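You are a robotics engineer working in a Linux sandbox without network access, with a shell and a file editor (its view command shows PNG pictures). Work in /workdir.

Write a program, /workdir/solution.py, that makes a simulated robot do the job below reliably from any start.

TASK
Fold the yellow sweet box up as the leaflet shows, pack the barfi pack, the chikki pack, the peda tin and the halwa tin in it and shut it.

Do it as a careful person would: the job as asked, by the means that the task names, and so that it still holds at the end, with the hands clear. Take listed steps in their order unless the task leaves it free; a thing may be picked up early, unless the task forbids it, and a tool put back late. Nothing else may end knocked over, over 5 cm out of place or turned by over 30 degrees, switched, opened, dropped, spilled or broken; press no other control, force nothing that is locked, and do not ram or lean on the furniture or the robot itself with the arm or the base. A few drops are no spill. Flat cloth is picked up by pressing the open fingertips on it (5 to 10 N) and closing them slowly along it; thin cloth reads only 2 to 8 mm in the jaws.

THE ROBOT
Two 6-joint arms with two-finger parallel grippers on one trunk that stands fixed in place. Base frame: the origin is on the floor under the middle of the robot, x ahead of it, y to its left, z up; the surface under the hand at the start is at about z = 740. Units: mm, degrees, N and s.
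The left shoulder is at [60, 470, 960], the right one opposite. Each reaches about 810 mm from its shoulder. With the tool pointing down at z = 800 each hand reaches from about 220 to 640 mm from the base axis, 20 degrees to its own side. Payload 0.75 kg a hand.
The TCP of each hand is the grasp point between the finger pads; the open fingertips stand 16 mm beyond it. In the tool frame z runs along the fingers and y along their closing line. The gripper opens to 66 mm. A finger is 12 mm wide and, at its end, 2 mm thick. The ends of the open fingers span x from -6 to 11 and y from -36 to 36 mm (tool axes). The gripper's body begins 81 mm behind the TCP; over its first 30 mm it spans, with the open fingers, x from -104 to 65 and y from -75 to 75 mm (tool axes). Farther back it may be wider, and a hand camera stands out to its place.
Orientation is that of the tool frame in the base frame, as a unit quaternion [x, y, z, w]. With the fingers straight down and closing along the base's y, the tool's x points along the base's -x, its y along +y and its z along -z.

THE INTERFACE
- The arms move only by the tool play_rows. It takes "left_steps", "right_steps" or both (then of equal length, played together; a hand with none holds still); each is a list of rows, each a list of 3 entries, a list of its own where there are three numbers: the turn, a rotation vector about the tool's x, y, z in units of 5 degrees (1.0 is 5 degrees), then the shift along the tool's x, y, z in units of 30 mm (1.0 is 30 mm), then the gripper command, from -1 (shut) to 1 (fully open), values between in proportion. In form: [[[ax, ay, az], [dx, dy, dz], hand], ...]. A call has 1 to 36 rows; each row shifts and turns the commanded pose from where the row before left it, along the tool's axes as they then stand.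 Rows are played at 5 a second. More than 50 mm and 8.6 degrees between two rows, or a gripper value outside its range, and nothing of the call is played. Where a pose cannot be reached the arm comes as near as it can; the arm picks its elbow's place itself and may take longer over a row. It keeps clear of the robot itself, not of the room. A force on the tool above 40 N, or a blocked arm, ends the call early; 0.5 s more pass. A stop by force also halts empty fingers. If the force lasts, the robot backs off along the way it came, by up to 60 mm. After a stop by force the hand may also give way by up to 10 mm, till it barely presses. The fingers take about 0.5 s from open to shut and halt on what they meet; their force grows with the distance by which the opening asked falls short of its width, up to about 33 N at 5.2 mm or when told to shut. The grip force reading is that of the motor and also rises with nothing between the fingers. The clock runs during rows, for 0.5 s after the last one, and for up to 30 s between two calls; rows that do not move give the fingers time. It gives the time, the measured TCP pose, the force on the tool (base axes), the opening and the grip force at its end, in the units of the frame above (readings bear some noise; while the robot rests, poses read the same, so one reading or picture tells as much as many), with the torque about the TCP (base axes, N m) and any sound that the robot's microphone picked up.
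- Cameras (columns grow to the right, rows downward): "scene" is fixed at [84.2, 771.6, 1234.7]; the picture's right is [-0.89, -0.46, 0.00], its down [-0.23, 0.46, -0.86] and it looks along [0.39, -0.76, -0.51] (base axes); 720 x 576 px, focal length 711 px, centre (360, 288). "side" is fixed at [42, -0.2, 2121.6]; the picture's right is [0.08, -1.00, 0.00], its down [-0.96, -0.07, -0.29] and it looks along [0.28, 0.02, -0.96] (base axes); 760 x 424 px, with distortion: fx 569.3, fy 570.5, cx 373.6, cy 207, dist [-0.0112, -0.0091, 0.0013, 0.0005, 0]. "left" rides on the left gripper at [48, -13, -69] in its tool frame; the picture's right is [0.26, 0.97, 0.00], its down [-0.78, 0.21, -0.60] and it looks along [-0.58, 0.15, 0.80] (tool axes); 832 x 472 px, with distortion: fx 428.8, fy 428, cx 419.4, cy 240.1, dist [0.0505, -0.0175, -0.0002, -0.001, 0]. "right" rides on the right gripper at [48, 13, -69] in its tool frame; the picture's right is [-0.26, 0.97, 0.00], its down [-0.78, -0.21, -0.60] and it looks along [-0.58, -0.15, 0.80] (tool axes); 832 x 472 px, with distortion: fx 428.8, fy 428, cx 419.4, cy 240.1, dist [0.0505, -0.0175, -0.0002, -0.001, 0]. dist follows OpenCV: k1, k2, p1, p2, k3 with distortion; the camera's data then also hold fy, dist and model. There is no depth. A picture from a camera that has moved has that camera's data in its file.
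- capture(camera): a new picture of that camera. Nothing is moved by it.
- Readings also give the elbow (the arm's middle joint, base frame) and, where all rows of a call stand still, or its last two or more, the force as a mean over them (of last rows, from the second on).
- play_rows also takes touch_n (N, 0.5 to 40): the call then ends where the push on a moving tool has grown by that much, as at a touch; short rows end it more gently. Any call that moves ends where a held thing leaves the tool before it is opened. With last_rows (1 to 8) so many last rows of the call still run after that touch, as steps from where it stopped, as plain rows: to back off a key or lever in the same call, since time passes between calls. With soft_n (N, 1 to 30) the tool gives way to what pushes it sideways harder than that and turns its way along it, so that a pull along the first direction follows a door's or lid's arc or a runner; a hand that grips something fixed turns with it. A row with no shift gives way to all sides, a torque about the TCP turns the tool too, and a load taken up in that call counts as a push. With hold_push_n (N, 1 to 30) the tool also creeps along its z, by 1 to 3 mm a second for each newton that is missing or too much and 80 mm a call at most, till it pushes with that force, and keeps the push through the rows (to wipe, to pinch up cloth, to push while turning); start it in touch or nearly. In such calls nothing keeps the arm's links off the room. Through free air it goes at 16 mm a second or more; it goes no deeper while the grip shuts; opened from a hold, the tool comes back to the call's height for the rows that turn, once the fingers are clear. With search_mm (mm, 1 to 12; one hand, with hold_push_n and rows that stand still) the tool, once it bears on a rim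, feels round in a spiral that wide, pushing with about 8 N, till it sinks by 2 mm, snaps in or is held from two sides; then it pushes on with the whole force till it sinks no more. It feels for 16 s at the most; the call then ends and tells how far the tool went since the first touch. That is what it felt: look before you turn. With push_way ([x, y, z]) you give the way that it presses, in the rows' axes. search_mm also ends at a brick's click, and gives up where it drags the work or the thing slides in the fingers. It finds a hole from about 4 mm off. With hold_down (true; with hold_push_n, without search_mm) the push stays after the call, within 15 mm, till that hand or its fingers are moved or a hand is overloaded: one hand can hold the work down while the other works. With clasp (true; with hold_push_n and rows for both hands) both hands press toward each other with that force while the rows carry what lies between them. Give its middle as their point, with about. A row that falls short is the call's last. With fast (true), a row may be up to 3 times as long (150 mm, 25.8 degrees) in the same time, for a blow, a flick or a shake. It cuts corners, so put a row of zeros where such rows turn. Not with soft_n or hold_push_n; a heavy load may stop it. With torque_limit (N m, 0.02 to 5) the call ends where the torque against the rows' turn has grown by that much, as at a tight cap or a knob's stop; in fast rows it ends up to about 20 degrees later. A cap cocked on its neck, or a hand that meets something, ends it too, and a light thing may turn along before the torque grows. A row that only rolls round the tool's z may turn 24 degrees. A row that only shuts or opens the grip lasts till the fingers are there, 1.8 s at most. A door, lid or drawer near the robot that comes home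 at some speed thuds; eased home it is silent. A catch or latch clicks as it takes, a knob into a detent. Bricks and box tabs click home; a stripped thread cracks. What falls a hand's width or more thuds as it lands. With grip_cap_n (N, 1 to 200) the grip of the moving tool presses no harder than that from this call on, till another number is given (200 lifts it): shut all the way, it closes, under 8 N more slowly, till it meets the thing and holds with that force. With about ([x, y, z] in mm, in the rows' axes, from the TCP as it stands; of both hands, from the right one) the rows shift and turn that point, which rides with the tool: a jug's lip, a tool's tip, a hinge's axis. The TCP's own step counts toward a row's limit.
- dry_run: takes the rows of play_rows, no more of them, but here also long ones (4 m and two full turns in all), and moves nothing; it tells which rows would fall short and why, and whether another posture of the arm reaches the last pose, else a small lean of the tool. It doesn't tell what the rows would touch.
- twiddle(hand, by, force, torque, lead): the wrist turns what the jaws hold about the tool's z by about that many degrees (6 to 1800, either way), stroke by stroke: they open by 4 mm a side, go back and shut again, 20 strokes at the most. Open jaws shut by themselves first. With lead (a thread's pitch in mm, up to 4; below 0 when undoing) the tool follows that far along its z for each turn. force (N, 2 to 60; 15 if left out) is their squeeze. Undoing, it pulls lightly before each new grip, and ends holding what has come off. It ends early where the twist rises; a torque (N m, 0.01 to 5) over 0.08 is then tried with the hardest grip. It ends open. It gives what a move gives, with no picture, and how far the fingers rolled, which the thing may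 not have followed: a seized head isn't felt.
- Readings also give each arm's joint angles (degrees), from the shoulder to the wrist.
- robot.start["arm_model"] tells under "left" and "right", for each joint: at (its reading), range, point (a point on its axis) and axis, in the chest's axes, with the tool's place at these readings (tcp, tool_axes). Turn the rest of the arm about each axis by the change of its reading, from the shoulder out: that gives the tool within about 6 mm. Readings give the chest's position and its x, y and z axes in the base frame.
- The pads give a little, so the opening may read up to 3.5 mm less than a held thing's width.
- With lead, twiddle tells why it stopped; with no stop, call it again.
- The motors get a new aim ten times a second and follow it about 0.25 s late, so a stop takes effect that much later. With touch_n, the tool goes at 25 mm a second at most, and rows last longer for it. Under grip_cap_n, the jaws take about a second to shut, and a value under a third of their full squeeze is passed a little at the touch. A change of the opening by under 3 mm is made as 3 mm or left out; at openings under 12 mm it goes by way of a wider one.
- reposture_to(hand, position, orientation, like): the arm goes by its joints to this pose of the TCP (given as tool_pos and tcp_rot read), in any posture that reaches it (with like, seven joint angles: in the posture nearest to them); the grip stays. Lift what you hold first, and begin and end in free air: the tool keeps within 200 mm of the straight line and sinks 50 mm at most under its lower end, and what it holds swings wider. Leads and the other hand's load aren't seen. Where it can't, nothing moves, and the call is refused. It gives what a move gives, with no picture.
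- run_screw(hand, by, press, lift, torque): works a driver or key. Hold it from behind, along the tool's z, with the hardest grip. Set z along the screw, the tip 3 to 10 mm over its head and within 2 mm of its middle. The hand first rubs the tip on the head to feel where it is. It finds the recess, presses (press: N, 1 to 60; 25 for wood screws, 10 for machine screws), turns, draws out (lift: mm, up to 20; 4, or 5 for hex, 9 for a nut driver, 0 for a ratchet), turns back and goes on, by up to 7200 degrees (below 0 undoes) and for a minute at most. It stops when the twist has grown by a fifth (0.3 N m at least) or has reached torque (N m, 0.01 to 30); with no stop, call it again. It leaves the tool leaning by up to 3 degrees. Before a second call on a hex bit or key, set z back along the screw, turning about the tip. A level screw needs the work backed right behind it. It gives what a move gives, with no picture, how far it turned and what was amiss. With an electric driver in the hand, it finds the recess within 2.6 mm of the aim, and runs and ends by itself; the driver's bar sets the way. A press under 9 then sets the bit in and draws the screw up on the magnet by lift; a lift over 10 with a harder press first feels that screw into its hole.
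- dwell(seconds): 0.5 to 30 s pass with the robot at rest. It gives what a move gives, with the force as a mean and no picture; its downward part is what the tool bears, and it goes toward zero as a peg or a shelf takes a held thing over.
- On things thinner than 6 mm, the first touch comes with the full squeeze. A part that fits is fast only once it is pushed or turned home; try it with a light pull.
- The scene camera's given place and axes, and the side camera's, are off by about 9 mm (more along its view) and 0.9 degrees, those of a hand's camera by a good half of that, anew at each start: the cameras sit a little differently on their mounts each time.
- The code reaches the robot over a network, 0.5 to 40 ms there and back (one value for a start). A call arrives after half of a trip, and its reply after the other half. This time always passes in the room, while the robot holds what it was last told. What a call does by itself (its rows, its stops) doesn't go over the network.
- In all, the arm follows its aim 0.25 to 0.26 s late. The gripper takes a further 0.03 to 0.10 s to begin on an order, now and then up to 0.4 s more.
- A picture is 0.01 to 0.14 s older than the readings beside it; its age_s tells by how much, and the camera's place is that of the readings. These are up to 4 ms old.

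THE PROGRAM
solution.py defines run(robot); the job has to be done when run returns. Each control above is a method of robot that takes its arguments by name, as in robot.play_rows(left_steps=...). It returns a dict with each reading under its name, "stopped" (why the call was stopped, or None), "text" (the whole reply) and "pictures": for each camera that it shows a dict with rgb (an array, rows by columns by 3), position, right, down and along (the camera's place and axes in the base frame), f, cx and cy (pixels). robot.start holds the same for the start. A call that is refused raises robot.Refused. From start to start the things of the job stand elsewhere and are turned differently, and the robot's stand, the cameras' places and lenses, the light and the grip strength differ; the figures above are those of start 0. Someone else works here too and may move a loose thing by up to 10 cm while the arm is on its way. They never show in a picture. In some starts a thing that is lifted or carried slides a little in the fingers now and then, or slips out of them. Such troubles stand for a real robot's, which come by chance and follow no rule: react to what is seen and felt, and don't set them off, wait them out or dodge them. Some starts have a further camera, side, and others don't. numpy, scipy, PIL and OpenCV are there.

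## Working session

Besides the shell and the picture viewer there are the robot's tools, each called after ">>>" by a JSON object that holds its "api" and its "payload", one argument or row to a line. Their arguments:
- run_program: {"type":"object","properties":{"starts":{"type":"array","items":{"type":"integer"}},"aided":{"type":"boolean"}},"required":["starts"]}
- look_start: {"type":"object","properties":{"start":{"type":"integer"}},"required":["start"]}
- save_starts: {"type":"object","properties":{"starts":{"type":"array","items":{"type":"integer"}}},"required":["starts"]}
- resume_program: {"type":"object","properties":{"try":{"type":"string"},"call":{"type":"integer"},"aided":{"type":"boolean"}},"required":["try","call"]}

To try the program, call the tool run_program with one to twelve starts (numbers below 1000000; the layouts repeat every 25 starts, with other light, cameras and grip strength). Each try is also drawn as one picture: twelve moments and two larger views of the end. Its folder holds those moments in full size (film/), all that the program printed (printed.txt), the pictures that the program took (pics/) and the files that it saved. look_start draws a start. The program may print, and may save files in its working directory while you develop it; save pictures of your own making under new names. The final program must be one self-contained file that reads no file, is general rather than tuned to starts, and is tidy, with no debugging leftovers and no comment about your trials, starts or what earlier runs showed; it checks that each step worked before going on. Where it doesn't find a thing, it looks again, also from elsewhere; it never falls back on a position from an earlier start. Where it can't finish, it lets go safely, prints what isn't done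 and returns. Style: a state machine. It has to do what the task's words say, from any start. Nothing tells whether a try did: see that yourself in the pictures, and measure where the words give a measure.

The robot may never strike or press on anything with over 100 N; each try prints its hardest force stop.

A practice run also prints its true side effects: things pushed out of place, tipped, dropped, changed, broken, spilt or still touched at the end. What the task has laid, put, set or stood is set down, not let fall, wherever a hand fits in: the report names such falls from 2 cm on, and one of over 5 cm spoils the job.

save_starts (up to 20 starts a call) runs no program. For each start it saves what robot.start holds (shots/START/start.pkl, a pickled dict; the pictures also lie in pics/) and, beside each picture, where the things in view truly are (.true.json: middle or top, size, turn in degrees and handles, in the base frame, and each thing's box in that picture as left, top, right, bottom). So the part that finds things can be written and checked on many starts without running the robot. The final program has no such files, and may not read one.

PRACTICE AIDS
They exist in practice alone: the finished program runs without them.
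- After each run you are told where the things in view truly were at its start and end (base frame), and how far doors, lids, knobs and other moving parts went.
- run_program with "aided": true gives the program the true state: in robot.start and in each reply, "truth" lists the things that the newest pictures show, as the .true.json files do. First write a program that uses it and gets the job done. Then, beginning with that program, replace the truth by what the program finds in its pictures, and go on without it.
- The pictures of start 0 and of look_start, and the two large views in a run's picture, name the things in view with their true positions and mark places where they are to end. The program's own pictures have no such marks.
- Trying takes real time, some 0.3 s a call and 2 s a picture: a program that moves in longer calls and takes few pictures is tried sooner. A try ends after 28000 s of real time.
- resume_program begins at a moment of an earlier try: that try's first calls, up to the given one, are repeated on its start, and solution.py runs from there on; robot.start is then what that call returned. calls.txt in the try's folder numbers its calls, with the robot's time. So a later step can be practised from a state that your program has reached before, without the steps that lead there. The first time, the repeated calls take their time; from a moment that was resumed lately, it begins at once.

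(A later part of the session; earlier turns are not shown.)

>>> {"api": "run_program", "payload": {
  "starts": [100,101,102,103,104,105],
  "aided": true
}}

```text
start 100: the program ran to its end; ended at 248 s after 98 calls; force stops 0; side effects: none; picture: runs/128_start100/film.png
truly, at the start (base frame, mm): yellow sweet box middle [383.0, 48.0, 741.0], turned 24.0 degrees; barfi pack middle [463.0, -405.0, 751.0], turned -125.0 degrees; yellow sweet box inside top [382.0, 50.0, 743.0], turned 24.0 degrees; chikki pack middle [467.0, -297.0, 750.0], turned -106.0 degrees; peda tin middle [728.0, 275.0, 751.0], turned 142.0 degrees; halwa tin middle [440.0, 388.0, 751.0], turned -7.0 degrees; yellow sweet box left front ear middle [325.0, -85.0, 741.0], turned to -0.0 degrees (shut 90.0, open 0.0); yellow sweet box inner wall middle [446.0, -93.0, 741.0], turned to -0.0 degrees (shut 90.0, open 0.0); yellow sweet box wall top middle [435.0, -67.0, 741.0], turned to -0.0 degrees (shut 90.0, open 0.0); yellow sweet box back wall middle [343.0, 137.0, 741.0], turned to -0.0 degrees (shut 90.0, open 0.0); yellow sweet box front wall middle [423.0, -41.0, 741.0], turned to -0.0 degrees (shut 90.0, open 0.0); yellow sweet box left back ear middle [246.0, 93.0, 741.0], turned to 0.0 degrees (shut 90.0, open 0.0); yellow sweet box lid middle [306.0, 221.0, 741.0], turned to -0.0 degrees (shut 90.0, open 0.0); yellow sweet box left side middle [285.0, 4.0, 741.0], turned to -0.0 degrees (shut 90.0, open 0.0); yellow sweet box left lid wing middle [217.0, 184.0, 741.0], turned to 0.0 degrees (shut 90.0, open 0.0); yellow sweet box right back ear middle [441.0, 180.0, 741.0], turned to 0.0 degrees (shut 90.0, open 0.0)
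truly, at the end (base frame, mm): yellow sweet box middle [383.0, 48.0, 741.0], turned 24.0 degrees; barfi pack middle [463.0, -405.0, 751.0], turned -125.0 degrees; yellow sweet box inside top [382.0, 50.0, 743.0], turned 24.0 degrees; chikki pack middle [467.0, -297.0, 750.0], turned -106.0 degrees; peda tin middle [728.0, 275.0, 751.0], turned 142.0 degrees; halwa tin middle [440.0, 388.0, 751.0], turned -7.0 degrees; yellow sweet box right lid wing middle [392.0, 263.0, 741.0], turned to 0.0 degrees (shut 90.0, open 0.0); yellow sweet box lid flap middle [270.0, 300.0, 741.0], turned to 0.0 degrees (shut 90.0, open 0.0); yellow sweet box lid middle [306.0, 221.0, 741.0], turned to -0.0 degrees (shut 90.0, open 0.0); yellow sweet box right back ear middle [441.0, 180.0, 741.0], turned to 0.0 degrees (shut 90.0, open 0.0); yellow sweet box back wall middle [343.0, 137.0, 741.0], turned to -0.0 degrees (shut 90.0, open 0.0); yellow sweet box left lid wing middle [217.0, 184.0, 741.0], turned to 0.0 degrees (shut 90.0, open 0.0); yellow sweet box inner wall middle [446.0, -93.0, 741.0], turned to -0.0 degrees (shut 90.0, open 0.0); yellow sweet box left front ear middle [325.0, -85.0, 741.0], turned to -0.0 degrees (shut 90.0, open 0.0); yellow sweet box right side middle [481.0, 92.0, 741.0], turned to -0.0 degrees (shut 90.0, open 0.0); yellow sweet box wall top middle [435.0, -67.0, 741.0], turned to -0.0 degrees (shut 90.0, open 0.0)
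truly, parts that move: yellow sweet box left front ear turns from 90 (shut) to 0 (open) degrees: -0 at the start, -0 to -0 on the way, -0 at the end; yellow sweet box inner wall turns from 90 (shut) to 0 (open) degrees: -0 at the start, -0 to -0 on the way, -0 at the end; yellow sweet box wall top turns from 90 (shut) to 0 (open) degrees: -0 at the start, -0 to -0 on the way, -0 at the end; yellow sweet box back wall turns from 90 (shut) to 0 (open) degrees: -0 at the start, -0 to -0 on the way, -0 at the end; yellow sweet box front wall turns from 90 (shut) to 0 (open) degrees: -0 at the start, -0 to -0 on the way, -0 at the end; yellow sweet box left back ear turns from 90 (shut) to 0 (open) degrees: 0 at the start, 0 to 0 on the way, 0 at the end; yellow sweet box lid turns from 90 (shut) to 0 (open) degrees: -0 at the start, -0 to -0 on the way, -0 at the end; yellow sweet box left side turns from 90 (shut) to 0 (open) degrees: -0 at the start, -0 to -0 on the way, -0 at the end
! TROUBLE could not find the peda tin

start 101: the program ran to its end; ended at 1506 s after 599 calls; force stops 0; side effects: none; picture: runs/128_start101/film.png
truly, at the start (base frame, mm): yellow sweet box middle [462.0, -43.0, 741.0], turned -178.0 degrees; barfi pack middle [406.0, -399.0, 751.0], turned 127.0 degrees; yellow sweet box inside top [462.0, -45.0, 743.0], turned -178.0 degrees; chikki pack middle [589.0, -343.0, 750.0], turned -156.0 degrees; peda tin middle [383.0, 247.0, 751.0], turned 31.0 degrees; halwa tin middle [471.0, 318.0, 751.0], turned -122.0 degrees; yellow sweet box right back ear middle [357.0, -143.0, 741.0], turned to 0.0 degrees (shut 90.0, open 0.0); yellow sweet box right front ear middle [352.0, 51.0, 741.0], turned to -0.0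 degrees (shut 90.0, open 0.0); yellow sweet box right lid wing middle [371.0, -238.0, 741.0], turned to 0.0 degrees (shut 90.0, open 0.0); yellow sweet box right side middle [355.0, -46.0, 741.0], turned to -0.0 degrees (shut 90.0, open 0.0); yellow sweet box inner wall middle [458.0, 111.0, 741.0], turned to -0.0 degrees (shut 90.0, open 0.0); yellow sweet box wall top middle [458.0, 83.0, 741.0], turned to -0.0 degrees (shut 90.0, open 0.0); yellow sweet box back wall middle [464.0, -141.0, 741.0], turned to -0.0 degrees (shut 90.0, open 0.0); yellow sweet box front wall middle [459.0, 54.0, 741.0], turned to -0.0 degrees (shut 90.0, open 0.0); yellow sweet box lid middle [467.0, -233.0, 741.0], turned to 0.0 degrees (shut 90.0, open 0.0); yellow sweet box lid flap middle [469.0, -320.0, 741.0], turned to 0.0 degrees (shut 90.0, open 0.0)
truly, at the end (base frame, mm): yellow sweet box middle [374.0, -8.0, 741.0], turned -179.0 degrees; barfi pack middle [408.0, 8.0, 754.0], turned -179.0 degrees; yellow sweet box inside top [374.0, -10.0, 743.0], turned -179.0 degrees; chikki pack middle [336.0, 8.0, 753.0], turned -179.0 degrees; peda tin middle [406.0, -45.0, 754.0], turned 33.0 degrees; halwa tin middle [344.0, -45.0, 754.0], turned -121.0 degrees; yellow sweet box wall top middle [373.0, 60.0, 793.0], turned to 89.1 degrees (shut 90.0, open 0.0); yellow sweet box back wall middle [374.0, -81.0, 767.0], turned to 87.6 degrees (shut 90.0, open 0.0); yellow sweet box left back ear middle [427.0, -76.0, 767.0], turned to 89.5 degrees (shut 90.0, open 0.0); yellow sweet box right back ear middle [321.0, -77.0, 767.0], turned to 89.5 degrees (shut 90.0, open 0.0); yellow sweet box front wall middle [373.0, 64.0, 767.0], turned to 89.5 degrees (shut 90.0, open 0.0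); yellow sweet box left front ear middle [425.0, 61.0, 767.0], turned to 89.6 degrees (shut 90.0, open 0.0); yellow sweet box inner wall middle [373.0, 57.0, 767.0], turned to 91.3 degrees (shut 90.0, open 0.0); yellow sweet box right front ear middle [321.0, 60.0, 767.0], turned to 89.6 degrees (shut 90.0, open 0.0); yellow sweet box lid flap middle [373.0, 53.0, 769.0], turned to 84.8 degrees (shut 90.0, open 0.0); yellow sweet box lid middle [374.0, -15.0, 791.0], turned to 93.6 degrees (shut 90.0, open 0.0)
truly, parts that move: yellow sweet box right back ear turns from 90 (shut) to 0 (open) degrees: 0 at the start, -67.5 to 169.8 on the way, 89.5 at the end; yellow sweet box right front ear turns from 90 (shut) to 0 (open) degrees: -0 at the start, -67.6 to 172 on the way, 89.6 at the end; yellow sweet box right lid wing turns from 90 (shut) to 0 (open) degrees: 0 at the start, 0 to 163.1 on the way, 91.5 at the end; yellow sweet box right side turns from 90 (shut) to 0 (open) degrees: -0 at the start, -0 to 157.5 on the way, 89.6 at the end; yellow sweet box inner wall turns from 90 (shut) to 0 (open) degrees: -0 at the start, -0 to 133.4 on the way, 91.3 at the end; yellow sweet box wall top turns from 90 (shut) to 0 (open) degrees: -0 at the start, -0 to 93.8 on the way, 89.1 at the end; yellow sweet box back wall turns from 90 (shut) to 0 (open) degrees: -0 at the start, -1 to 90.5 on the way, 87.6 at the end; yellow sweet box front wall turns from 90 (shut) to 0 (open) degrees: -0 at the start, -0.2 to 90.6 on the way, 89.5 at the end
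DONE 599 t=1506 {'bring the box to its place of work': 4, 'prise up the far side': 2, 'fold the far

start 102: the program ran to its end; ended at 1550 s after 623 calls; force stops 0; side effects: none; picture: runs/128_start102/film.png
truly, at the start (base frame, mm): yellow sweet box middle [481.0, -45.0, 741.0], turned -2.0 degrees; barfi pack middle [458.0, -296.0, 751.0], turned -58.0 degrees; yellow sweet box inside top [481.0, -43.0, 743.0], turned -2.0 degrees; chikki pack middle [691.0, -195.0, 750.0], turned -165.0 degrees; peda tin middle [585.0, 444.0, 751.0], turned 37.0 degrees; halwa tin middle [490.0, 383.0, 751.0], turned 15.0 degrees; yellow sweet box left front ear middle [371.0, -139.0, 741.0], turned to -0.0 degrees (shut 90.0, open 0.0); yellow sweet box front wall middle [478.0, -142.0, 741.0], turned to -0.0 degrees (shut 90.0, open 0.0); yellow sweet box wall top middle [477.0, -171.0, 741.0], turned to -0.0 degrees (shut 90.0, open 0.0); yellow sweet box left lid wing middle [391.0, 150.0, 741.0], turned to 0.0 degrees (shut 90.0, open 0.0); yellow sweet box left side middle [374.0, -41.0, 741.0], turned to -0.0 degrees (shut 90.0, open 0.0); yellow sweet box inner wall middle [476.0, -199.0, 741.0], turned to -0.0 degrees (shut 90.0, open 0.0); yellow sweet box lid middle [487.0, 144.0, 741.0], turned to -0.0 degrees (shut 90.0, open 0.0); yellow sweet box left back ear middle [377.0, 55.0, 741.0], turned to 0.0 degrees (shut 90.0, open 0.0); yellow sweet box lid flap middle [490.0, 232.0, 741.0], turned to 0.0 degrees (shut 90.0, open 0.0); yellow sweet box back wall middle [484.0, 52.0, 741.0], turned to -0.0 degrees (shut 90.0, open 0.0)
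truly, at the end (base frame, mm): yellow sweet box middle [373.0, 9.0, 741.0], turned 0.0 degrees; barfi pack middle [408.0, -6.0, 754.0], turned 1.0 degrees; yellow sweet box inside top [373.0, 11.0, 743.0], turned 0.0 degrees; chikki pack middle [333.0, -7.0, 753.0], turned 180.0 degrees; peda tin middle [405.0, 42.0, 754.0], turned 38.0 degrees; halwa tin middle [343.0, 45.0, 754.0], turned 16.0 degrees; yellow sweet box back wall middle [373.0, 82.0, 767.0], turned to 87.7 degrees (shut 90.0, open 0.0); yellow sweet box right back ear middle [426.0, 78.0, 767.0], turned to 89.5 degrees (shut 90.0, open 0.0); yellow sweet box wall top middle [373.0, -59.0, 793.0], turned to 87.9 degrees (shut 90.0, open 0.0); yellow sweet box left back ear middle [320.0, 78.0, 767.0], turned to 89.5 degrees (shut 90.0, open 0.0); yellow sweet box front wall middle [373.0, -63.0, 767.0], turned to 89.4 degrees (shut 90.0, open 0.0); yellow sweet box inner wall middle [373.0, -55.0, 768.0], turned to 91.3 degrees (shut 90.0, open 0.0); yellow sweet box right front ear middle [426.0, -59.0, 767.0], turned to 89.6 degrees (shut 90.0, open 0.0); yellow sweet box left front ear middle [321.0, -59.0, 767.0], turned to 89.6 degrees (shut 90.0, open 0.0); yellow sweet box lid flap middle [373.0, -51.0, 767.0], turned to 85.5 degrees (shut 90.0, open 0.0); yellow sweet box lid middle [373.0, 16.0, 790.0], turned to 94.3 degrees (shut 90.0, open 0.0)
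truly, parts that move: yellow sweet box left front ear turns from 90 (shut) to 0 (open) degrees: -0 at the start, -66.9 to 172 on the way, 89.6 at the end; yellow sweet box front wall turns from 90 (shut) to 0 (open) degrees: -0 at the start, -0.2 to 90.6 on the way, 89.4 at the end; yellow sweet box wall top turns from 90 (shut) to 0 (open) degrees: -0 at the start, -0 to 93.9 on the way, 87.9 at the end; yellow sweet box left lid wing turns from 90 (shut) to 0 (open) degrees: 0 at the start, 0 to 159.6 on the way, 90.8 at the end; yellow sweet box left side turns from 90 (shut) to 0 (open) degrees: -0 at the start, -0 to 157.3 on the way, 89.6 at the end; yellow sweet box inner wall turns from 90 (shut) to 0 (open) degrees: -0 at the start, -0 to 134.4 on the way, 91.3 at the end; yellow sweet box lid turns from 90 (shut) to 0 (open) degrees: -0 at the start, -0.9 to 94.3 on the way, 94.3 at the end; yellow sweet box left back ear turns from 90 (shut) to 0 (open) degrees: 0 at the start, -66.9 to 165.9 on the way, 89.5 at the end
145 prise >> stopped in row 10 (right hand): the held thing left the tool; the commanded pose is now
146 prise >> stopped in row 1 (right hand): the held thing left the tool; the commanded pose is now 
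253 seat >> stopped in row 4 (right hand): the held thing left the tool; the commanded pose is now t
256 seat >> stopped in row 1 (right hand): the held thing left the tool; the commanded pose is now t
463 stopped: the barfi pack is no longer where it was seen
DONE 623 t=1550 {'bring the box to its place of work': 3, 'prise up the far side': 2, 'prise up the

start 103: the program crashed; ended at 1206 s after 495 calls; force stops 0; side effects: none; picture: runs/128_start103/film.png
truly, at the start (base frame, mm): yellow sweet box middle [423.0, 17.0, 741.0], turned 31.0 degrees; barfi pack middle [414.0, -290.0, 751.0], turned -146.0 degrees; yellow sweet box inside top [422.0, 18.0, 743.0], turned 31.0 degrees; chikki pack middle [588.0, -298.0, 750.0], turned -83.0 degrees; peda tin middle [430.0, 362.0, 751.0], turned -12.0 degrees; halwa tin middle [621.0, 384.0, 751.0], turned 40.0 degrees; yellow sweet box lid middle [326.0, 180.0, 741.0], turned to -0.0 degrees (shut 90.0, open 0.0); yellow sweet box right lid wing middle [407.0, 232.0, 741.0], turned to 0.0 degrees (shut 90.0, open 0.0); yellow sweet box lid flap middle [281.0, 255.0, 741.0], turned to 0.0 degrees (shut 90.0, open 0.0); yellow sweet box back wall middle [373.0, 101.0, 741.0], turned to -0.0 degrees (shut 90.0, open 0.0); yellow sweet box right back ear middle [465.0, 155.0, 741.0], turned to 0.0 degrees (shut 90.0, open 0.0); yellow sweet box left lid wing middle [242.0, 133.0, 741.0], turned to 0.0 degrees (shut 90.0, open 0.0); yellow sweet box left back ear middle [281.0, 45.0, 741.0], turned to 0.0 degrees (shut 90.0, open 0.0); yellow sweet box right side middle [515.0, 72.0, 741.0], turned to -0.0 degrees (shut 90.0, open 0.0); yellow sweet box left side middle [331.0, -38.0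, 741.0], turned to -0.0 degrees (shut 90.0, open 0.0); yellow sweet box left front ear middle [381.0, -122.0, 741.0], turned to -0.0 degrees (shut 90.0, open 0.0)
truly, at the end (base frame, mm): yellow sweet box middle [357.0, -8.0, 741.0], turned -2.0 degrees; barfi pack middle [414.0, -289.0, 751.0], turned -147.0 degrees; yellow sweet box inside top [357.0, -7.0, 743.0], turned -2.0 degrees; chikki pack middle [588.0, -298.0, 750.0], turned -83.0 degrees; peda tin middle [430.0, 362.0, 751.0], turned -12.0 degrees; halwa tin middle [621.0, 384.0, 751.0], turned 40.0 degrees; yellow sweet box wall top middle [355.0, -77.0, 793.0], turned to 87.1 degrees (shut 90.0, open 0.0); yellow sweet box inner wall middle [355.0, -73.0, 768.0], turned to 92.1 degrees (shut 90.0, open 0.0); yellow sweet box right front ear middle [408.0, -78.0, 767.0], turned to 89.6 degrees (shut 90.0, open 0.0); yellow sweet box front wall middle [355.0, -80.0, 767.0], turned to 89.4 degrees (shut 90.0, open 0.0); yellow sweet box right side middle [439.0, -11.0, 767.0], turned to 89.6 degrees (shut 90.0, open 0.0); yellow sweet box left front ear middle [303.0, -75.0, 767.0], turned to 89.6 degrees (shut 90.0, open 0.0); yellow sweet box right back ear middle [412.0, 59.0, 767.0], turned to 88.5 degrees (shut 90.0, open 0.0); yellow sweet box left side middle [276.0, -6.0, 767.0], turned to 89.5 degrees (shut 90.0, open 0.0); yellow sweet box left lid wing middle [287.0, 157.0, 823.0], turned to 96.4 degrees (shut 90.0, open 0.0); yellow sweet box left back ear middle [306.0, 63.0, 767.0], turned to 87.6 degrees (shut 90.0, open 0.0)
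truly, parts that move: yellow sweet box lid turns from 90 (shut) to 0 (open) degrees: -0 at the start, -0.5 to 3.7 on the way, 3.6 at the end; yellow sweet box right lid wing turns from 90 (shut) to 0 (open) degrees: 0 at the start, 0 to 172 on the way, 92.9 at the end; yellow sweet box lid flap turns from 90 (shut) to 0 (open) degrees: 0 at the start, 0 to 102.1 on the way, 56.1 at the end; yellow sweet box back wall turns from 90 (shut) to 0 (open) degrees: -0 at the start, -0.8 to 82.8 on the way, 33.2 at the end; yellow sweet box right back ear turns from 90 (shut) to 0 (open) degrees: 0 at the start, -77.7 to 172 on the way, 88.5 at the end; yellow sweet box left lid wing turns from 90 (shut) to 0 (open) degrees: 0 at the start, 0 to 162.5 on the way, 96.4 at the end; yellow sweet box left back ear turns from 90 (shut) to 0 (open) degrees: 0 at the start, -69.7 to 168.4 on the way, 87.6 at the end; yellow sweet box right side turns from 90 (shut) to 0 (open) degrees: -0 at the start, -0 to 160.7 on the way, 89.6 at the end
d as far as the arm can: row 1 (row 1: the arm would
490 let_go >> right hand out of reach, approached as far as the arm can: row 1 (row 1: the arm would
491 let_go >> right hand out of reach, approached as far as the arm can: row 1 (row 1: the arm would
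492 let_go >> right hand out of reach, approached as far as the arm can: row 1 (row 1: the arm would
493 let_go >> right hand out of reach, approached as far as the arm can: row 1 (row 1: the arm would
494 let_go >> right hand out of reach, approached as far as the arm can: row 1 (row 1: the arm would
! TROUBLE could not move the arms freely
495 let_go >> right hand out of reach, approached as far as the arm can: row 1 (row 1: the arm would
Traceback (most recent call last):
  File "solution.py", line 1969, in run
    try: job.work(); print('DONE',job.rig.robot.n,'t=%.0f'%job.rig.reply['time_s'],{k:v for k,v in job.tries.items() if v>1})
         ~~~~~~~~^^
  File "solution.py", line 1433, in work
    self.recover()
    ~~~~~~~~~~~~^^
  File "solution.py", line 1925, in recover
    Job.recover(s); s.state=s.state
    ~~~~~~~~~~~^^^
  File "solution.py", line 1447, in recover
    self.attempt("move the arms freely", 40)
    ~~~~~~~~~~~~^^^^^^^^^^^^^^^^^^^^^^^^^^^^
  File "solution.py", line 1443, in attempt
    raise Trouble("could not " + what)
<run_path>.Trouble: could not move the arms freely

During handling of the above exception, another exception occurred:

Traceback (most recent call last):
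  File "solution.py", line 1971, in run
    except Trouble as t: print('! TROUBLE',t); job.let_go(); job.stand_aside(HANDS)
                                               ~~~~~~~~~~^^
  File "solution.py", line 1457, in let_go
    self.hands.let_go(HANDS)
    ~~~~~~~~~~~~~~~~~^^^^^^^
  File "solution.py", line 971, in let_go
    self.rig.move(paths, 12, grip_cap_n=200)
    ~~~~~~~~~~~~~^^^^^^^^^^^^^^^^^^^^^^^^^^^
  File "solution.py", line 358, in move
    self.play(self.line_steps(paths, step), **options)
    ~~~~~~~~~^^^^^^^^^^^^^^^^^^^^^^^^^^^^^^^^^^^^^^^^^
  File "solution.py", line 1880, in play
    try: _play(s,steps,free and not mock(),**o)
         ~~~~~^^^^^^^^^^^^^^^^^^^^^^^^^^^^^^^^^
  File "solution.py", line 349, in play
    raise Stopped(why)
<run_path>.Stopped: a pose was out of reach

start 104: the program crashed; ended at 1203 s after 492 calls; force stops 1, the hardest at 43 N; side effects: none; picture: runs/128_start104/film.png
truly, at the start (base frame, mm): yellow sweet box middle [381.0, -28.0, 741.0], turned 13.0 degrees; barfi pack middle [376.0, -422.0, 751.0], turned -134.0 degrees; yellow sweet box inside top [381.0, -26.0, 743.0], turned 13.0 degrees; chikki pack middle [495.0, -452.0, 750.0], turned -147.0 degrees; peda tin middle [536.0, 279.0, 751.0], turned -115.0 degrees; halwa tin middle [581.0, 379.0, 751.0], turned -88.0 degrees; yellow sweet box lid middle [338.0, 156.0, 741.0], turned to -0.0 degrees (shut 90.0, open 0.0); yellow sweet box right lid wing middle [431.0, 182.0, 741.0], turned to 0.0 degrees (shut 90.0, open 0.0); yellow sweet box back wall middle [359.0, 67.0, 741.0], turned to -0.0 degrees (shut 90.0, open 0.0); yellow sweet box right back ear middle [463.0, 91.0, 741.0], turned to 0.0 degrees (shut 90.0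, open 0.0); yellow sweet box lid flap middle [318.0, 242.0, 741.0], turned to 0.0 degrees (shut 90.0, open 0.0); yellow sweet box left lid wing middle [244.0, 137.0, 741.0], turned to 0.0 degrees (shut 90.0, open 0.0); yellow sweet box left back ear middle [255.0, 42.0, 741.0], turned to 0.0 degrees (shut 90.0, open 0.0); yellow sweet box left front ear middle [300.0, -147.0, 741.0], turned to -0.0 degrees (shut 90.0, open 0.0); yellow sweet box right side middle [486.0, -3.0, 741.0], turned to -0.0 degrees (shut 90.0, open 0.0); yellow sweet box front wall middle [404.0, -122.0, 741.0], turned to -0.0 degrees (shut 90.0, open 0.0)
truly, at the end (base frame, mm): yellow sweet box middle [372.0, 14.0, 741.0], turned 1.0 degrees; barfi pack middle [376.0, -422.0, 751.0], turned -134.0 degrees; yellow sweet box inside top [372.0, 16.0, 743.0], turned 1.0 degrees; chikki pack middle [495.0, -452.0, 750.0], turned -147.0 degrees; peda tin middle [536.0, 279.0, 751.0], turned -115.0 degrees; halwa tin middle [581.0, 379.0, 751.0], turned -88.0 degrees; yellow sweet box wall top middle [373.0, -54.0, 793.0], turned to 77.5 degrees (shut 90.0, open 0.0); yellow sweet box inner wall middle [373.0, -50.0, 769.0], turned to 101.5 degrees (shut 90.0, open 0.0); yellow sweet box front wall middle [373.0, -57.0, 767.0], turned to 89.6 degrees (shut 90.0, open 0.0); yellow sweet box right front ear middle [425.0, -53.0, 768.0], turned to 89.6 degrees (shut 90.0, open 0.0); yellow sweet box right side middle [454.0, 16.0, 767.0], turned to 88.6 degrees (shut 90.0, open 0.0); yellow sweet box left front ear middle [320.0, -55.0, 768.0], turned to 89.6 degrees (shut 90.0, open 0.0); yellow sweet box right back ear middle [424.0, 85.0, 768.0], turned to 87.3 degrees (shut 90.0, open 0.0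); yellow sweet box left side middle [290.0, 13.0, 767.0], turned to 88.8 degrees (shut 90.0, open 0.0); yellow sweet box left lid wing middle [294.0, 178.0, 820.0], turned to 94.4 degrees (shut 90.0, open 0.0); yellow sweet box left back ear middle [317.0, 82.0, 768.0], turned to 88.9 degrees (shut 90.0, open 0.0)
truly, parts that move: yellow sweet box lid turns from 90 (shut) to 0 (open) degrees: -0 at the start, -0.4 to 5.5 on the way, 5.5 at the end; yellow sweet box right lid wing turns from 90 (shut) to 0 (open) degrees: 0 at the start, 0 to 172 on the way, 94 at the end; yellow sweet box back wall turns from 90 (shut) to 0 (open) degrees: -0 at the start, -1.7 to 81.1 on the way, 31.6 at the end; yellow sweet box right back ear turns from 90 (shut) to 0 (open) degrees: 0 at the start, -31.2 to 170.1 on the way, 87.3 at the end; yellow sweet box lid flap turns from 90 (shut) to 0 (open) degrees: 0 at the start, 0 to 104.7 on the way, 57.7 at the end; yellow sweet box left lid wing turns from 90 (shut) to 0 (open) degrees: 0 at the start, 0 to 161.8 on the way, 94.4 at the end; yellow sweet box left back ear turns from 90 (shut) to 0 (open) degrees: 0 at the start, -70.1 to 172 on the way, 88.9 at the end; yellow sweet box left front ear turns from 90 (shut) to 0 (open) degrees: -0 at the start, -70.1 to 171.7 on the way, 89.6 at the end
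d as far as the arm can: row 1 (row 1: the arm would
487 let_go >> right hand out of reach, approached as far as the arm can: row 1 (row 1: the arm would
488 let_go >> right hand out of reach, approached as far as the arm can: row 1 (row 1: the arm would
489 let_go >> right hand out of reach, approached as far as the arm can: row 1 (row 1: the arm would
490 let_go >> right hand out of reach, approached as far as the arm can: row 1 (row 1: the arm would
491 let_go >> right hand out of reach, approached as far as the arm can: row 1 (row 1: the arm would
! TROUBLE could not move the arms freely
492 let_go >> right hand out of reach, approached as far as the arm can: row 1 (row 1: the arm would
Traceback (most recent call last):
  File "solution.py", line 1969, in run
    try: job.work(); print('DONE',job.rig.robot.n,'t=%.0f'%job.rig.reply['time_s'],{k:v for k,v in job.tries.items() if v>1})
         ~~~~~~~~^^
  File "solution.py", line 1433, in work
    self.recover()
    ~~~~~~~~~~~~^^
  File "solution.py", line 1925, in recover
    Job.recover(s); s.state=s.state
    ~~~~~~~~~~~^^^
  File "solution.py", line 1447, in recover
    self.attempt("move the arms freely", 40)
    ~~~~~~~~~~~~^^^^^^^^^^^^^^^^^^^^^^^^^^^^
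  File "solution.py", line 1443, in attempt
    raise Trouble("could not " + what)
<run_path>.Trouble: could not move the arms freely

During handling of the above exception, another exception occurred:

Traceback (most recent call last):
  File "solution.py", line 1971, in run
    except Trouble as t: print('! TROUBLE',t); job.let_go(); job.stand_aside(HANDS)
                                               ~~~~~~~~~~^^
  File "solution.py", line 1457, in let_go
    self.hands.let_go(HANDS)
    ~~~~~~~~~~~~~~~~~^^^^^^^
  File "solution.py", line 971, in let_go
    self.rig.move(paths, 12, grip_cap_n=200)
    ~~~~~~~~~~~~~^^^^^^^^^^^^^^^^^^^^^^^^^^^
  File "solution.py", line 358, in move
    self.play(self.line_steps(paths, step), **options)
    ~~~~~~~~~^^^^^^^^^^^^^^^^^^^^^^^^^^^^^^^^^^^^^^^^^
  File "solution.py", line 1880, in play
    try: _play(s,steps,free and not mock(),**o)
         ~~~~~^^^^^^^^^^^^^^^^^^^^^^^^^^^^^^^^^
  File "solution.py", line 349, in play
    raise Stopped(why)
<run_path>.Stopped: a pose was out of reach

start 105: the program ran to its end; ended at 1568 s after 641 calls; force stops 1, the hardest at 42 N; side effects: none; picture: runs/128_start105/film.png
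truly, at the start (base frame, mm): yellow sweet box middle [418.0, 35.0, 741.0], turned -30.0 degrees; barfi pack middle [331.0, -399.0, 751.0], turned -109.0 degrees; yellow sweet box inside top [418.0, 36.0, 743.0], turned -30.0 degrees; chikki pack middle [494.0, -307.0, 750.0], turned 118.0 degrees; peda tin middle [520.0, 355.0, 751.0], turned -73.0 degrees; halwa tin middle [342.0, 288.0, 751.0], turned -138.0 degrees; yellow sweet box inner wall middle [340.0, -99.0, 741.0], turned to -0.0 degrees (shut 90.0, open 0.0); yellow sweet box wall top middle [354.0, -75.0, 741.0], turned to -0.0 degrees (shut 90.0, open 0.0); yellow sweet box front wall middle [369.0, -50.0, 741.0], turned to -0.0 degrees (shut 90.0, open 0.0); yellow sweet box left side middle [325.0, 88.0, 741.0], turned to -0.0 degrees (shut 90.0, open 0.0); yellow sweet box left back ear middle [373.0, 172.0, 741.0], turned to 0.0 degrees (shut 90.0, open 0.0); yellow sweet box right front ear middle [461.0, -103.0, 741.0], turned to -0.0 degrees (shut 90.0, open 0.0); yellow sweet box left front ear middle [276.0, 4.0, 741.0], turned to -0.0 degrees (shut 90.0, open 0.0); yellow sweet box back wall middle [466.0, 119.0, 741.0], turned to -0.0 degrees (shut 90.0, open 0.0); yellow sweet box left lid wing middle [431.0, 249.0, 741.0], turned to 0.0 degrees (shut 90.0, open 0.0); yellow sweet box right side middle [510.0, -19.0, 741.0], turned to -0.0 degrees (shut 90.0, open 0.0)
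truly, at the end (base frame, mm): yellow sweet box middle [372.0, 6.0, 741.0], turned 0.0 degrees; barfi pack middle [409.0, -11.0, 754.0], turned 179.0 degrees; yellow sweet box inside top [372.0, 7.0, 743.0], turned 0.0 degrees; chikki pack middle [338.0, -13.0, 753.0], turned -179.0 degrees; halwa tin middle [341.0, 43.0, 754.0], turned -138.0 degrees; yellow sweet box wall top middle [372.0, -63.0, 793.0], turned to 74.3 degrees (shut 90.0, open 0.0); yellow sweet box back wall middle [372.0, 78.0, 767.0], turned to 87.5 degrees (shut 90.0, open 0.0); yellow sweet box right back ear middle [425.0, 74.0, 767.0], turned to 89.4 degrees (shut 90.0, open 0.0); yellow sweet box front wall middle [372.0, -66.0, 767.0], turned to 89.7 degrees (shut 90.0, open 0.0); yellow sweet box left back ear middle [319.0, 74.0, 767.0], turned to 89.4 degrees (shut 90.0, open 0.0); yellow sweet box inner wall middle [372.0, -59.0, 769.0], turned to 104.6 degrees (shut 90.0, open 0.0); yellow sweet box lid flap middle [372.0, -55.0, 772.0], turned to 87.3 degrees (shut 90.0, open 0.0); yellow sweet box left front ear middle [320.0, -63.0, 767.0], turned to 89.6 degrees (shut 90.0, open 0.0); yellow sweet box lid middle [372.0, 13.0, 793.0], turned to 92.3 degrees (shut 90.0, open 0.0); yellow sweet box right lid wing middle [448.0, 10.0, 773.0], turned to 93.1 degrees (shut 90.0, open 0.0); yellow sweet box left lid wing middle [296.0, 10.0, 773.0], turned to 94.0 degrees (shut 90.0, open 0.0)
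truly, parts that move: yellow sweet box inner wall turns from 90 (shut) to 0 (open) degrees: -0 at the start, -0.2 to 134.2 on the way, 104.6 at the end; yellow sweet box wall top turns from 90 (shut) to 0 (open) degrees: -0 at the start, -0 to 83.6 on the way, 74.3 at the end; yellow sweet box front wall turns from 90 (shut) to 0 (open) degrees: -0 at the start, -0.2 to 90.6 on the way, 89.7 at the end; yellow sweet box left side turns from 90 (shut) to 0 (open) degrees: -0 at the start, -0 to 158.7 on the way, 89.1 at the end; yellow sweet box left back ear turns from 90 (shut) to 0 (open) degrees: 0 at the start, -71.3 to 166.8 on the way, 89.4 at the end; yellow sweet box right front ear turns from 90 (shut) to 0 (open) degrees: -0 at the start, -29.1 to 171.9 on the way, 89.6 at the end; yellow sweet box left front ear turns from 90 (shut) to 0 (open) degrees: -0 at the start, -71.3 to 171.3 on the way, 89.6 at the end; yellow sweet box back wall turns from 90 (shut) to 0 (open) degrees: -0 at the start, -0.5 to 90.5 on the way, 87.5 at the end
301 seat >> stopped in row 5 (right hand): the held thing left the tool; the commanded pose is now t
303 seat >> stopped in row 3 (right hand): the held thing left the tool; the commanded pose is now t
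487 raise_lid >> left hand out of reach, approached as far as the arm can: row 4 (row 4: the arm wou
488 let_go >> left hand out of reach, approached as far as the arm can: row 1 (row 1: the arm would 
489 let_go >> left hand out of reach, approached as far as the arm can: row 3 (row 3: the arm would 
492 part >> stopped in row 4 (left hand): the force on the tool passed its limit at 42 N (the readin
DONE 641 t=1568 {'bring the box to its place of work': 7, 'prise up the inner': 2, 'prise up the far
```

```bash
cd /workdir; cut -c1-200 runs/128_start100/trace.txt; for s in 103 104 105; do echo == $s; grep -v "let_go >>" runs/128_start$s/trace.txt | sed -n '/== roll_front/,/== pack/p' | cut -c1-210; done; grep -h "arm would" runs/128_start103/calls.txt | head -2; tail -3 runs/128_start103/calls.txt | cut -c1-400
```

```text
4 == calibrate t=7
68 == find_sweets t=170
69 == view_sweets t=170
71 peer barfi [ 463. -404.] 0.6:[ 462. -406.   55.] e [-0.9 -0.7] 0 z 11.0 t 0
73 peer chikk [ 467. -297.] 0.4:[ 467. -299.   73.] e [-0.2 -1.9] -1 z 10.0 t 0
78 peer peda  [384.  43.]
80 peer peda  [340. 380.] 11.8:[725. 268.   0.] e [-3.4 -6.8]  z 11.0 t 0
83 peer peda  [560. 380.] 14.2:[725. 270.   9.] e [-2.7 -5. ]  z 11.0 t 0
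85 peer peda  [ 340. -380.]
87 peer peda  [ 560. -380.]
90 peer peda  [340. 150.]
93 peer peda  [560. 150.] 12.9:[724. 266.  -2.] e [-3.9 -8.6]  z 11.0 t 0
95 peer peda  [ 340. -150.]
97 peer peda  [ 560. -150.]
! TROUBLE could not find the peda tin
== 103
262 == roll_front t=690
283 seat >> heard: click, click
296 look 0.98 [388 -37 -3] e-0.7,3.6,0.5 fr=90(89) to=74(92) in=62(88) ffe=85(90) fbe=84(89) nfe=117(90) nbe=83(87)
296 == fold_wings t=764
306 look 0.99 [401 -60 0] e-0.7,4.3,0.0 to=90(90) in=90(89) ffe=90(90) nfe=90(90)
320 look 0.99 [401 -60 -0] e-0.8,4.0,-0.1 nw=27(27)
334 look 0.99 [401 -60 0] e-0.6,3.8,0.1
348 look 0.99 [401 -60 0] e-1.0,4.0,0.1 fw=4(4)
362 look 0.98 [401 -60 0] e-1.2,4.1,0.4 fw=29(30)
376 look 0.98 [401 -59 0] e-0.8,4.7,0.4 fl=29(27)
415 look 0.99 [404 -59 3] e-0.9,3.7,0.4 fl=57(56) fbe=87(88) fw=78(78) nw=95(95)
434 look 0.99 [404 -60 3] e-0.1,4.3,0.5 fw=93(93)
434 == raise_lid t=1113
444 look 0.98 [371 15 0] e-1.1,3.8,0.2
453 raise_lid >> left hand out of reach, approached as far as the arm can: row 4 (row 4: the arm would meet the other arm; shor
  !call 454 hands 17 table 53 margin -14 x 226 leaflet 184 recover let_go let_go
  !call 455 hands 17 table 53 margin -14 x 227 leaflet 184 recover let_go let_go
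  !call 456 hands -5 table 85 margin -9 x 228 leaflet 205 recover let_go let_go
  !call 457 hands -23 table 153 margin -11 x 228 leaflet 238 look part rise
457 rise >> right hand out of reach, approached as far as the arm can: row 5 (row 5: the arm would meet the other arm; sho
  !call 458 hands -26 table 188 margin -8 x 226 leaflet 251 recover let_go let_go
  !call 459 hands -26 table 188 margin -8 x 226 leaflet 251 recover let_go let_go
  !call 460 hands -26 table 189 margin -8 x 226 leaflet 251 recover let_go let_go
  !call 461 hands -25 table 190 margin -8 x 225 leaflet 252 recover let_go let_go
  !call 462 hands -26 table 190 margin -8 x 225 leaflet 252 recover let_go let_go
  !call 463 hands -26 table 190 margin -8 x 225 leaflet 252 recover let_go let_go
  !call 464 hands -26 table 190 margin -8 x 225 leaflet 252 recover let_go let_go
  !call 465 hands -26 table 190 margin -8 x 226 leaflet 252 recover let_go let_go
  !call 466 hands -25 table 192 margin -8 x 226 leaflet 253 recover let_go let_go
  !call 467 hands -25 table 192 margin -8 x 226 leaflet 253 recover let_go let_go
  !call 468 hands -25 table 192 margin -8 x 226 leaflet 253 recover let_go let_go
  !call 469 hands -25 table 192 margin -8 x 226 leaflet 253 recover let_go let_go
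  !call 470 hands -25 table 192 margin -8 x 226 leaflet 253 recover let_go let_go
  !call 471 hands -26 table 192 margin -8 x 226 leaflet 252 recover let_go let_go
  !call 472 hands -25 table 193 margin -8 x 226 leaflet 253 recover let_go let_go
  !call 473 hands -25 table 193 margin -8 x 226 leaflet 253 recover let_go let_go
  !call 474 hands -25 table 193 margin -8 x 226 leaflet 253 recover let_go let_go
  !call 475 hands -25 table 193 margin -8 x 226 leaflet 253 recover let_go let_go
  !call 476 hands -26 table 193 margin -8 x 226 leaflet 252 recover let_go let_go
  !call 477 hands -26 table 193 margin -8 x 226 leaflet 252 recover let_go let_go
  !call 478 hands -25 table 194 margin -8 x 226 leaflet 253 recover let_go let_go
  !call 479 hands -25 table 194 margin -8 x 226 leaflet 253 recover let_go let_go
  !call 480 hands -25 table 194 margin -8 x 226 leaflet 253 recover let_go let_go
  !call 481 hands -25 table 194 margin -8 x 226 leaflet 253 recover let_go let_go
  !call 482 hands -25 table 194 margin -8 x 226 leaflet 253 recover let_go let_go
  !call 483 hands -26 table 194 margin -8 x 226 leaflet 253 recover let_go let_go
  !call 484 hands -26 table 194 margin -8 x 226 leaflet 253 recover let_go let_go
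  !call 485 hands -25 table 195 margin -8 x 226 leaflet 254 recover let_go let_go
  !call 486 hands -25 table 195 margin -8 x 226 leaflet 254 recover let_go let_go
  !call 487 hands -25 table 195 margin -8 x 226 leaflet 254 recover let_go let_go
  !call 488 hands -25 table 195 margin -8 x 226 leaflet 254 recover let_go let_go
  !call 489 hands -25 table 195 margin -8 x 226 leaflet 254 recover let_go let_go
  !call 490 hands -25 table 195 margin -8 x 226 leaflet 254 recover let_go let_go
  !call 491 hands -24 table 196 margin -8 x 226 leaflet 254 recover let_go let_go
  !call 492 hands -24 table 196 margin -8 x 226 leaflet 254 recover let_go let_go
  !call 493 hands -24 table 196 margin -8 x 226 leaflet 254 recover let_go let_go
  !call 494 hands -24 table 196 margin -8 x 226 leaflet 254 recover let_go let_go
! TROUBLE could not move the arms freely
  !call 495 hands -25 table 196 margin -8 x 226 leaflet 254 run let_go let_go
== 104
245 == roll_front t=656
267 seat >> stopped in row 3 (right hand): the held thing left the tool; the commanded pose is now the measured one
272 seat >> stopped in row 2 (left hand): the force on the tool passed its limit at 43 N (the readings are from after the 
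  !call 274 hands 6 table 169 margin 26 x 224 leaflet 205 look part rise
281 look 0.96 [390 -37 2] e-2.4,-3.5,-0.4 fr=50(52) to=44(39) in=64(72) ffe=103(88) nfe=88(89) nbe=84(89)
296 seat >> heard: click, click
308 look 0.99 [390 -36 2] e-2.7,-2.8,0.1 fr=89(90) to=90(81) in=90(98) ffe=84(90) fbe=83(87)
308 == fold_wings t=801
318 look 0.99 [400 -60 0] e-2.3,-3.1,-0.7 ffe=90(90)
332 look 0.99 [399 -61 0] e-2.8,-3.7,0.1 nw=25(26)
346 look 0.99 [399 -61 0] e-2.7,-3.6,0.0 fw=12(12)
360 look 0.99 [399 -61 0] e-3.2,-3.8,0.1 fw=34(36)
374 look 0.99 [399 -61 -0] e-3.5,-3.4,-0.0 fl=25(25)
413 look 0.98 [401 -62 2] e-3.3,-3.6,-0.8 fl=59(58) fw=76(76) nw=93(94)
432 look 0.99 [401 -62 2] e-3.1,-2.9,-0.5 fw=94(94)
432 == raise_lid t=1111
442 look 0.99 [370 12 1] e-1.8,-3.8,-0.4 to=90(78) in=90(102) fbe=90(86) nbe=85(89)
451 raise_lid >> left hand out of reach, approached as far as the arm can: row 4 (row 4: the arm would meet the other arm; shor
  !call 452 hands 24 table 52 margin -12 x 223 leaflet 216 recover let_go let_go
  !call 453 hands 24 table 53 margin -12 x 223 leaflet 217 recover let_go let_go
  !call 454 hands -17 table 116 margin -8 x 225 leaflet 243 recover let_go let_go
  !call 455 hands -18 table 183 margin -8 x 225 leaflet 275 look part rise
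455 rise >> right hand out of reach, approached as far as the arm can: row 3 (row 3: the arm would meet the other arm; sho
  !call 456 hands -17 table 183 margin -8 x 222 leaflet 276 recover let_go let_go
  !call 457 hands -18 table 183 margin -8 x 222 leaflet 276 recover let_go let_go
  !call 458 hands -17 table 183 margin -8 x 222 leaflet 276 recover let_go let_go
  !call 459 hands -17 table 184 margin -8 x 222 leaflet 276 recover let_go let_go
  !call 460 hands -17 table 184 margin -8 x 222 leaflet 276 recover let_go let_go
  !call 461 hands -17 table 185 margin -8 x 222 leaflet 276 recover let_go let_go
  !call 462 hands -17 table 185 margin -8 x 222 leaflet 276 recover let_go let_go
  !call 463 hands -17 table 186 margin -8 x 222 leaflet 276 recover let_go let_go
  !call 464 hands -17 table 186 margin -8 x 222 leaflet 276 recover let_go let_go
  !call 465 hands -17 table 186 margin -8 x 222 leaflet 276 recover let_go let_go
  !call 466 hands -17 table 188 margin -8 x 222 leaflet 277 recover let_go let_go
  !call 467 hands -17 table 188 margin -8 x 222 leaflet 277 recover let_go let_go
  !call 468 hands -17 table 188 margin -8 x 222 leaflet 277 recover let_go let_go
  !call 469 hands -17 table 188 margin -8 x 222 leaflet 277 recover let_go let_go
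  !call 470 hands -17 table 189 margin -8 x 222 leaflet 278 recover let_go let_go
  !call 471 hands -16 table 189 margin -8 x 222 leaflet 278 recover let_go let_go
  !call 472 hands -17 table 189 margin -8 x 222 leaflet 278 recover let_go let_go
  !call 473 hands -17 table 190 margin -8 x 222 leaflet 278 recover let_go let_go
  !call 474 hands -17 table 190 margin -8 x 222 leaflet 278 recover let_go let_go
  !call 475 hands -17 table 190 margin -8 x 222 leaflet 278 recover let_go let_go
  !call 476 hands -17 table 190 margin -8 x 222 leaflet 278 recover let_go let_go
  !call 477 hands -17 table 191 margin -8 x 222 leaflet 279 recover let_go let_go
  !call 478 hands -17 table 191 margin -8 x 222 leaflet 279 recover let_go let_go
  !call 479 hands -17 table 191 margin -8 x 222 leaflet 279 recover let_go let_go
  !call 480 hands -17 table 191 margin -8 x 222 leaflet 279 recover let_go let_go
  !call 481 hands -17 table 192 margin -8 x 222 leaflet 279 recover let_go let_go
  !call 482 hands -17 table 192 margin -8 x 222 leaflet 279 recover let_go let_go
  !call 483 hands -17 table 192 margin -8 x 222 leaflet 279 recover let_go let_go
  !call 484 hands -17 table 192 margin -8 x 222 leaflet 279 recover let_go let_go
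  !call 485 hands -17 table 193 margin -8 x 222 leaflet 280 recover let_go let_go
  !call 486 hands -17 table 193 margin -8 x 222 leaflet 280 recover let_go let_go
  !call 487 hands -17 table 192 margin -8 x 222 leaflet 280 recover let_go let_go
  !call 488 hands -17 table 192 margin -8 x 222 leaflet 280 recover let_go let_go
  !call 489 hands -17 table 193 margin -8 x 222 leaflet 280 recover let_go let_go
  !call 490 hands -17 table 193 margin -8 x 222 leaflet 280 recover let_go let_go
  !call 491 hands -17 table 193 margin -8 x 222 leaflet 280 recover let_go let_go
! TROUBLE could not move the arms freely
  !call 492 hands -17 table 193 margin -8 x 222 leaflet 280 run let_go let_go
== 105
287 == roll_front t=714
301 seat >> stopped in row 5 (right hand): the held thing left the tool; the commanded pose is now the measured one
303 seat >> stopped in row 3 (right hand): the held thing left the tool; the commanded pose is now the measured one
306 seat >> heard: click, click
320 look 0.98 [389 -25 -0] e0.2,1.4,-0.0 fr=88(90) to=71(82) in=103(97) ffe=84(90) fbe=85(88) nfe=85(90) nbe=82(86)
320 == fold_wings t=784
330 look 0.98 [401 -63 1] e1.6,1.5,0.6 to=90(80) in=90(99) ffe=90 nfe=90(90)
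344 look 0.99 [400 -63 0] e0.4,1.4,0.5
358 look 0.98 [401 -62 0] e1.5,1.2,0.3 nw=27(27)
372 look 0.99 [401 -62 0] e0.8,1.1,0.4 fw=11(11)
386 look 0.98 [400 -63 3] e1.1,1.3,0.6 fw=32(33) nbe=79(86)
400 look 0.98 [400 -63 3] e0.8,0.8,0.5 fl=27(27)
439 look 0.99 [402 -63 5] e-0.0,1.3,0.4 fl=62(61) fw=77(76) nw=93(94)
449 look 0.99 [399 -61 1] e0.3,1.1,-0.1 to=90(78) in=90(101)
468 look 0.99 [399 -62 1] e0.8,1.5,-0.2 fw=94(93)
468 == raise_lid t=1150
478 look 0.98 [372 15 0] e1.2,1.3,0.3 nbe=81(86)
487 raise_lid >> left hand out of reach, approached as far as the arm can: row 4 (row 4: the arm would meet the other arm; shor
  !call 488 hands 21 table 50 margin -10 x 227 leaflet 158 recover let_go let_go
  !call 489 hands 21 table 50 margin -10 x 227 leaflet 158 recover let_go let_go
  !call 490 hands 21 table 51 margin -10 x 226 leaflet 158 recover let_go let_go
  !call 491 hands -20 table 119 margin -10 x 227 leaflet 190 look part rise
  !call 492 hands -16 table 216 margin -0 x 227 leaflet 235 recover look part
492 part >> stopped in row 4 (left hand): the force on the tool passed its limit at 42 N (the readings are from after the 
  !call 493 hands -9 table 207 margin 8 x 226 leaflet 221 recover let_go let_go
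500 look 0.98 [362 -4 -1] e0.5,0.5,0.2 ba=29(31) li=2(-1) fbe=78(88) nbe=78(86)
500 == pack t=1229
493 1204.8 s play_rows
494 1205.6 s play_rows
495 1206.4 s play_rows
```

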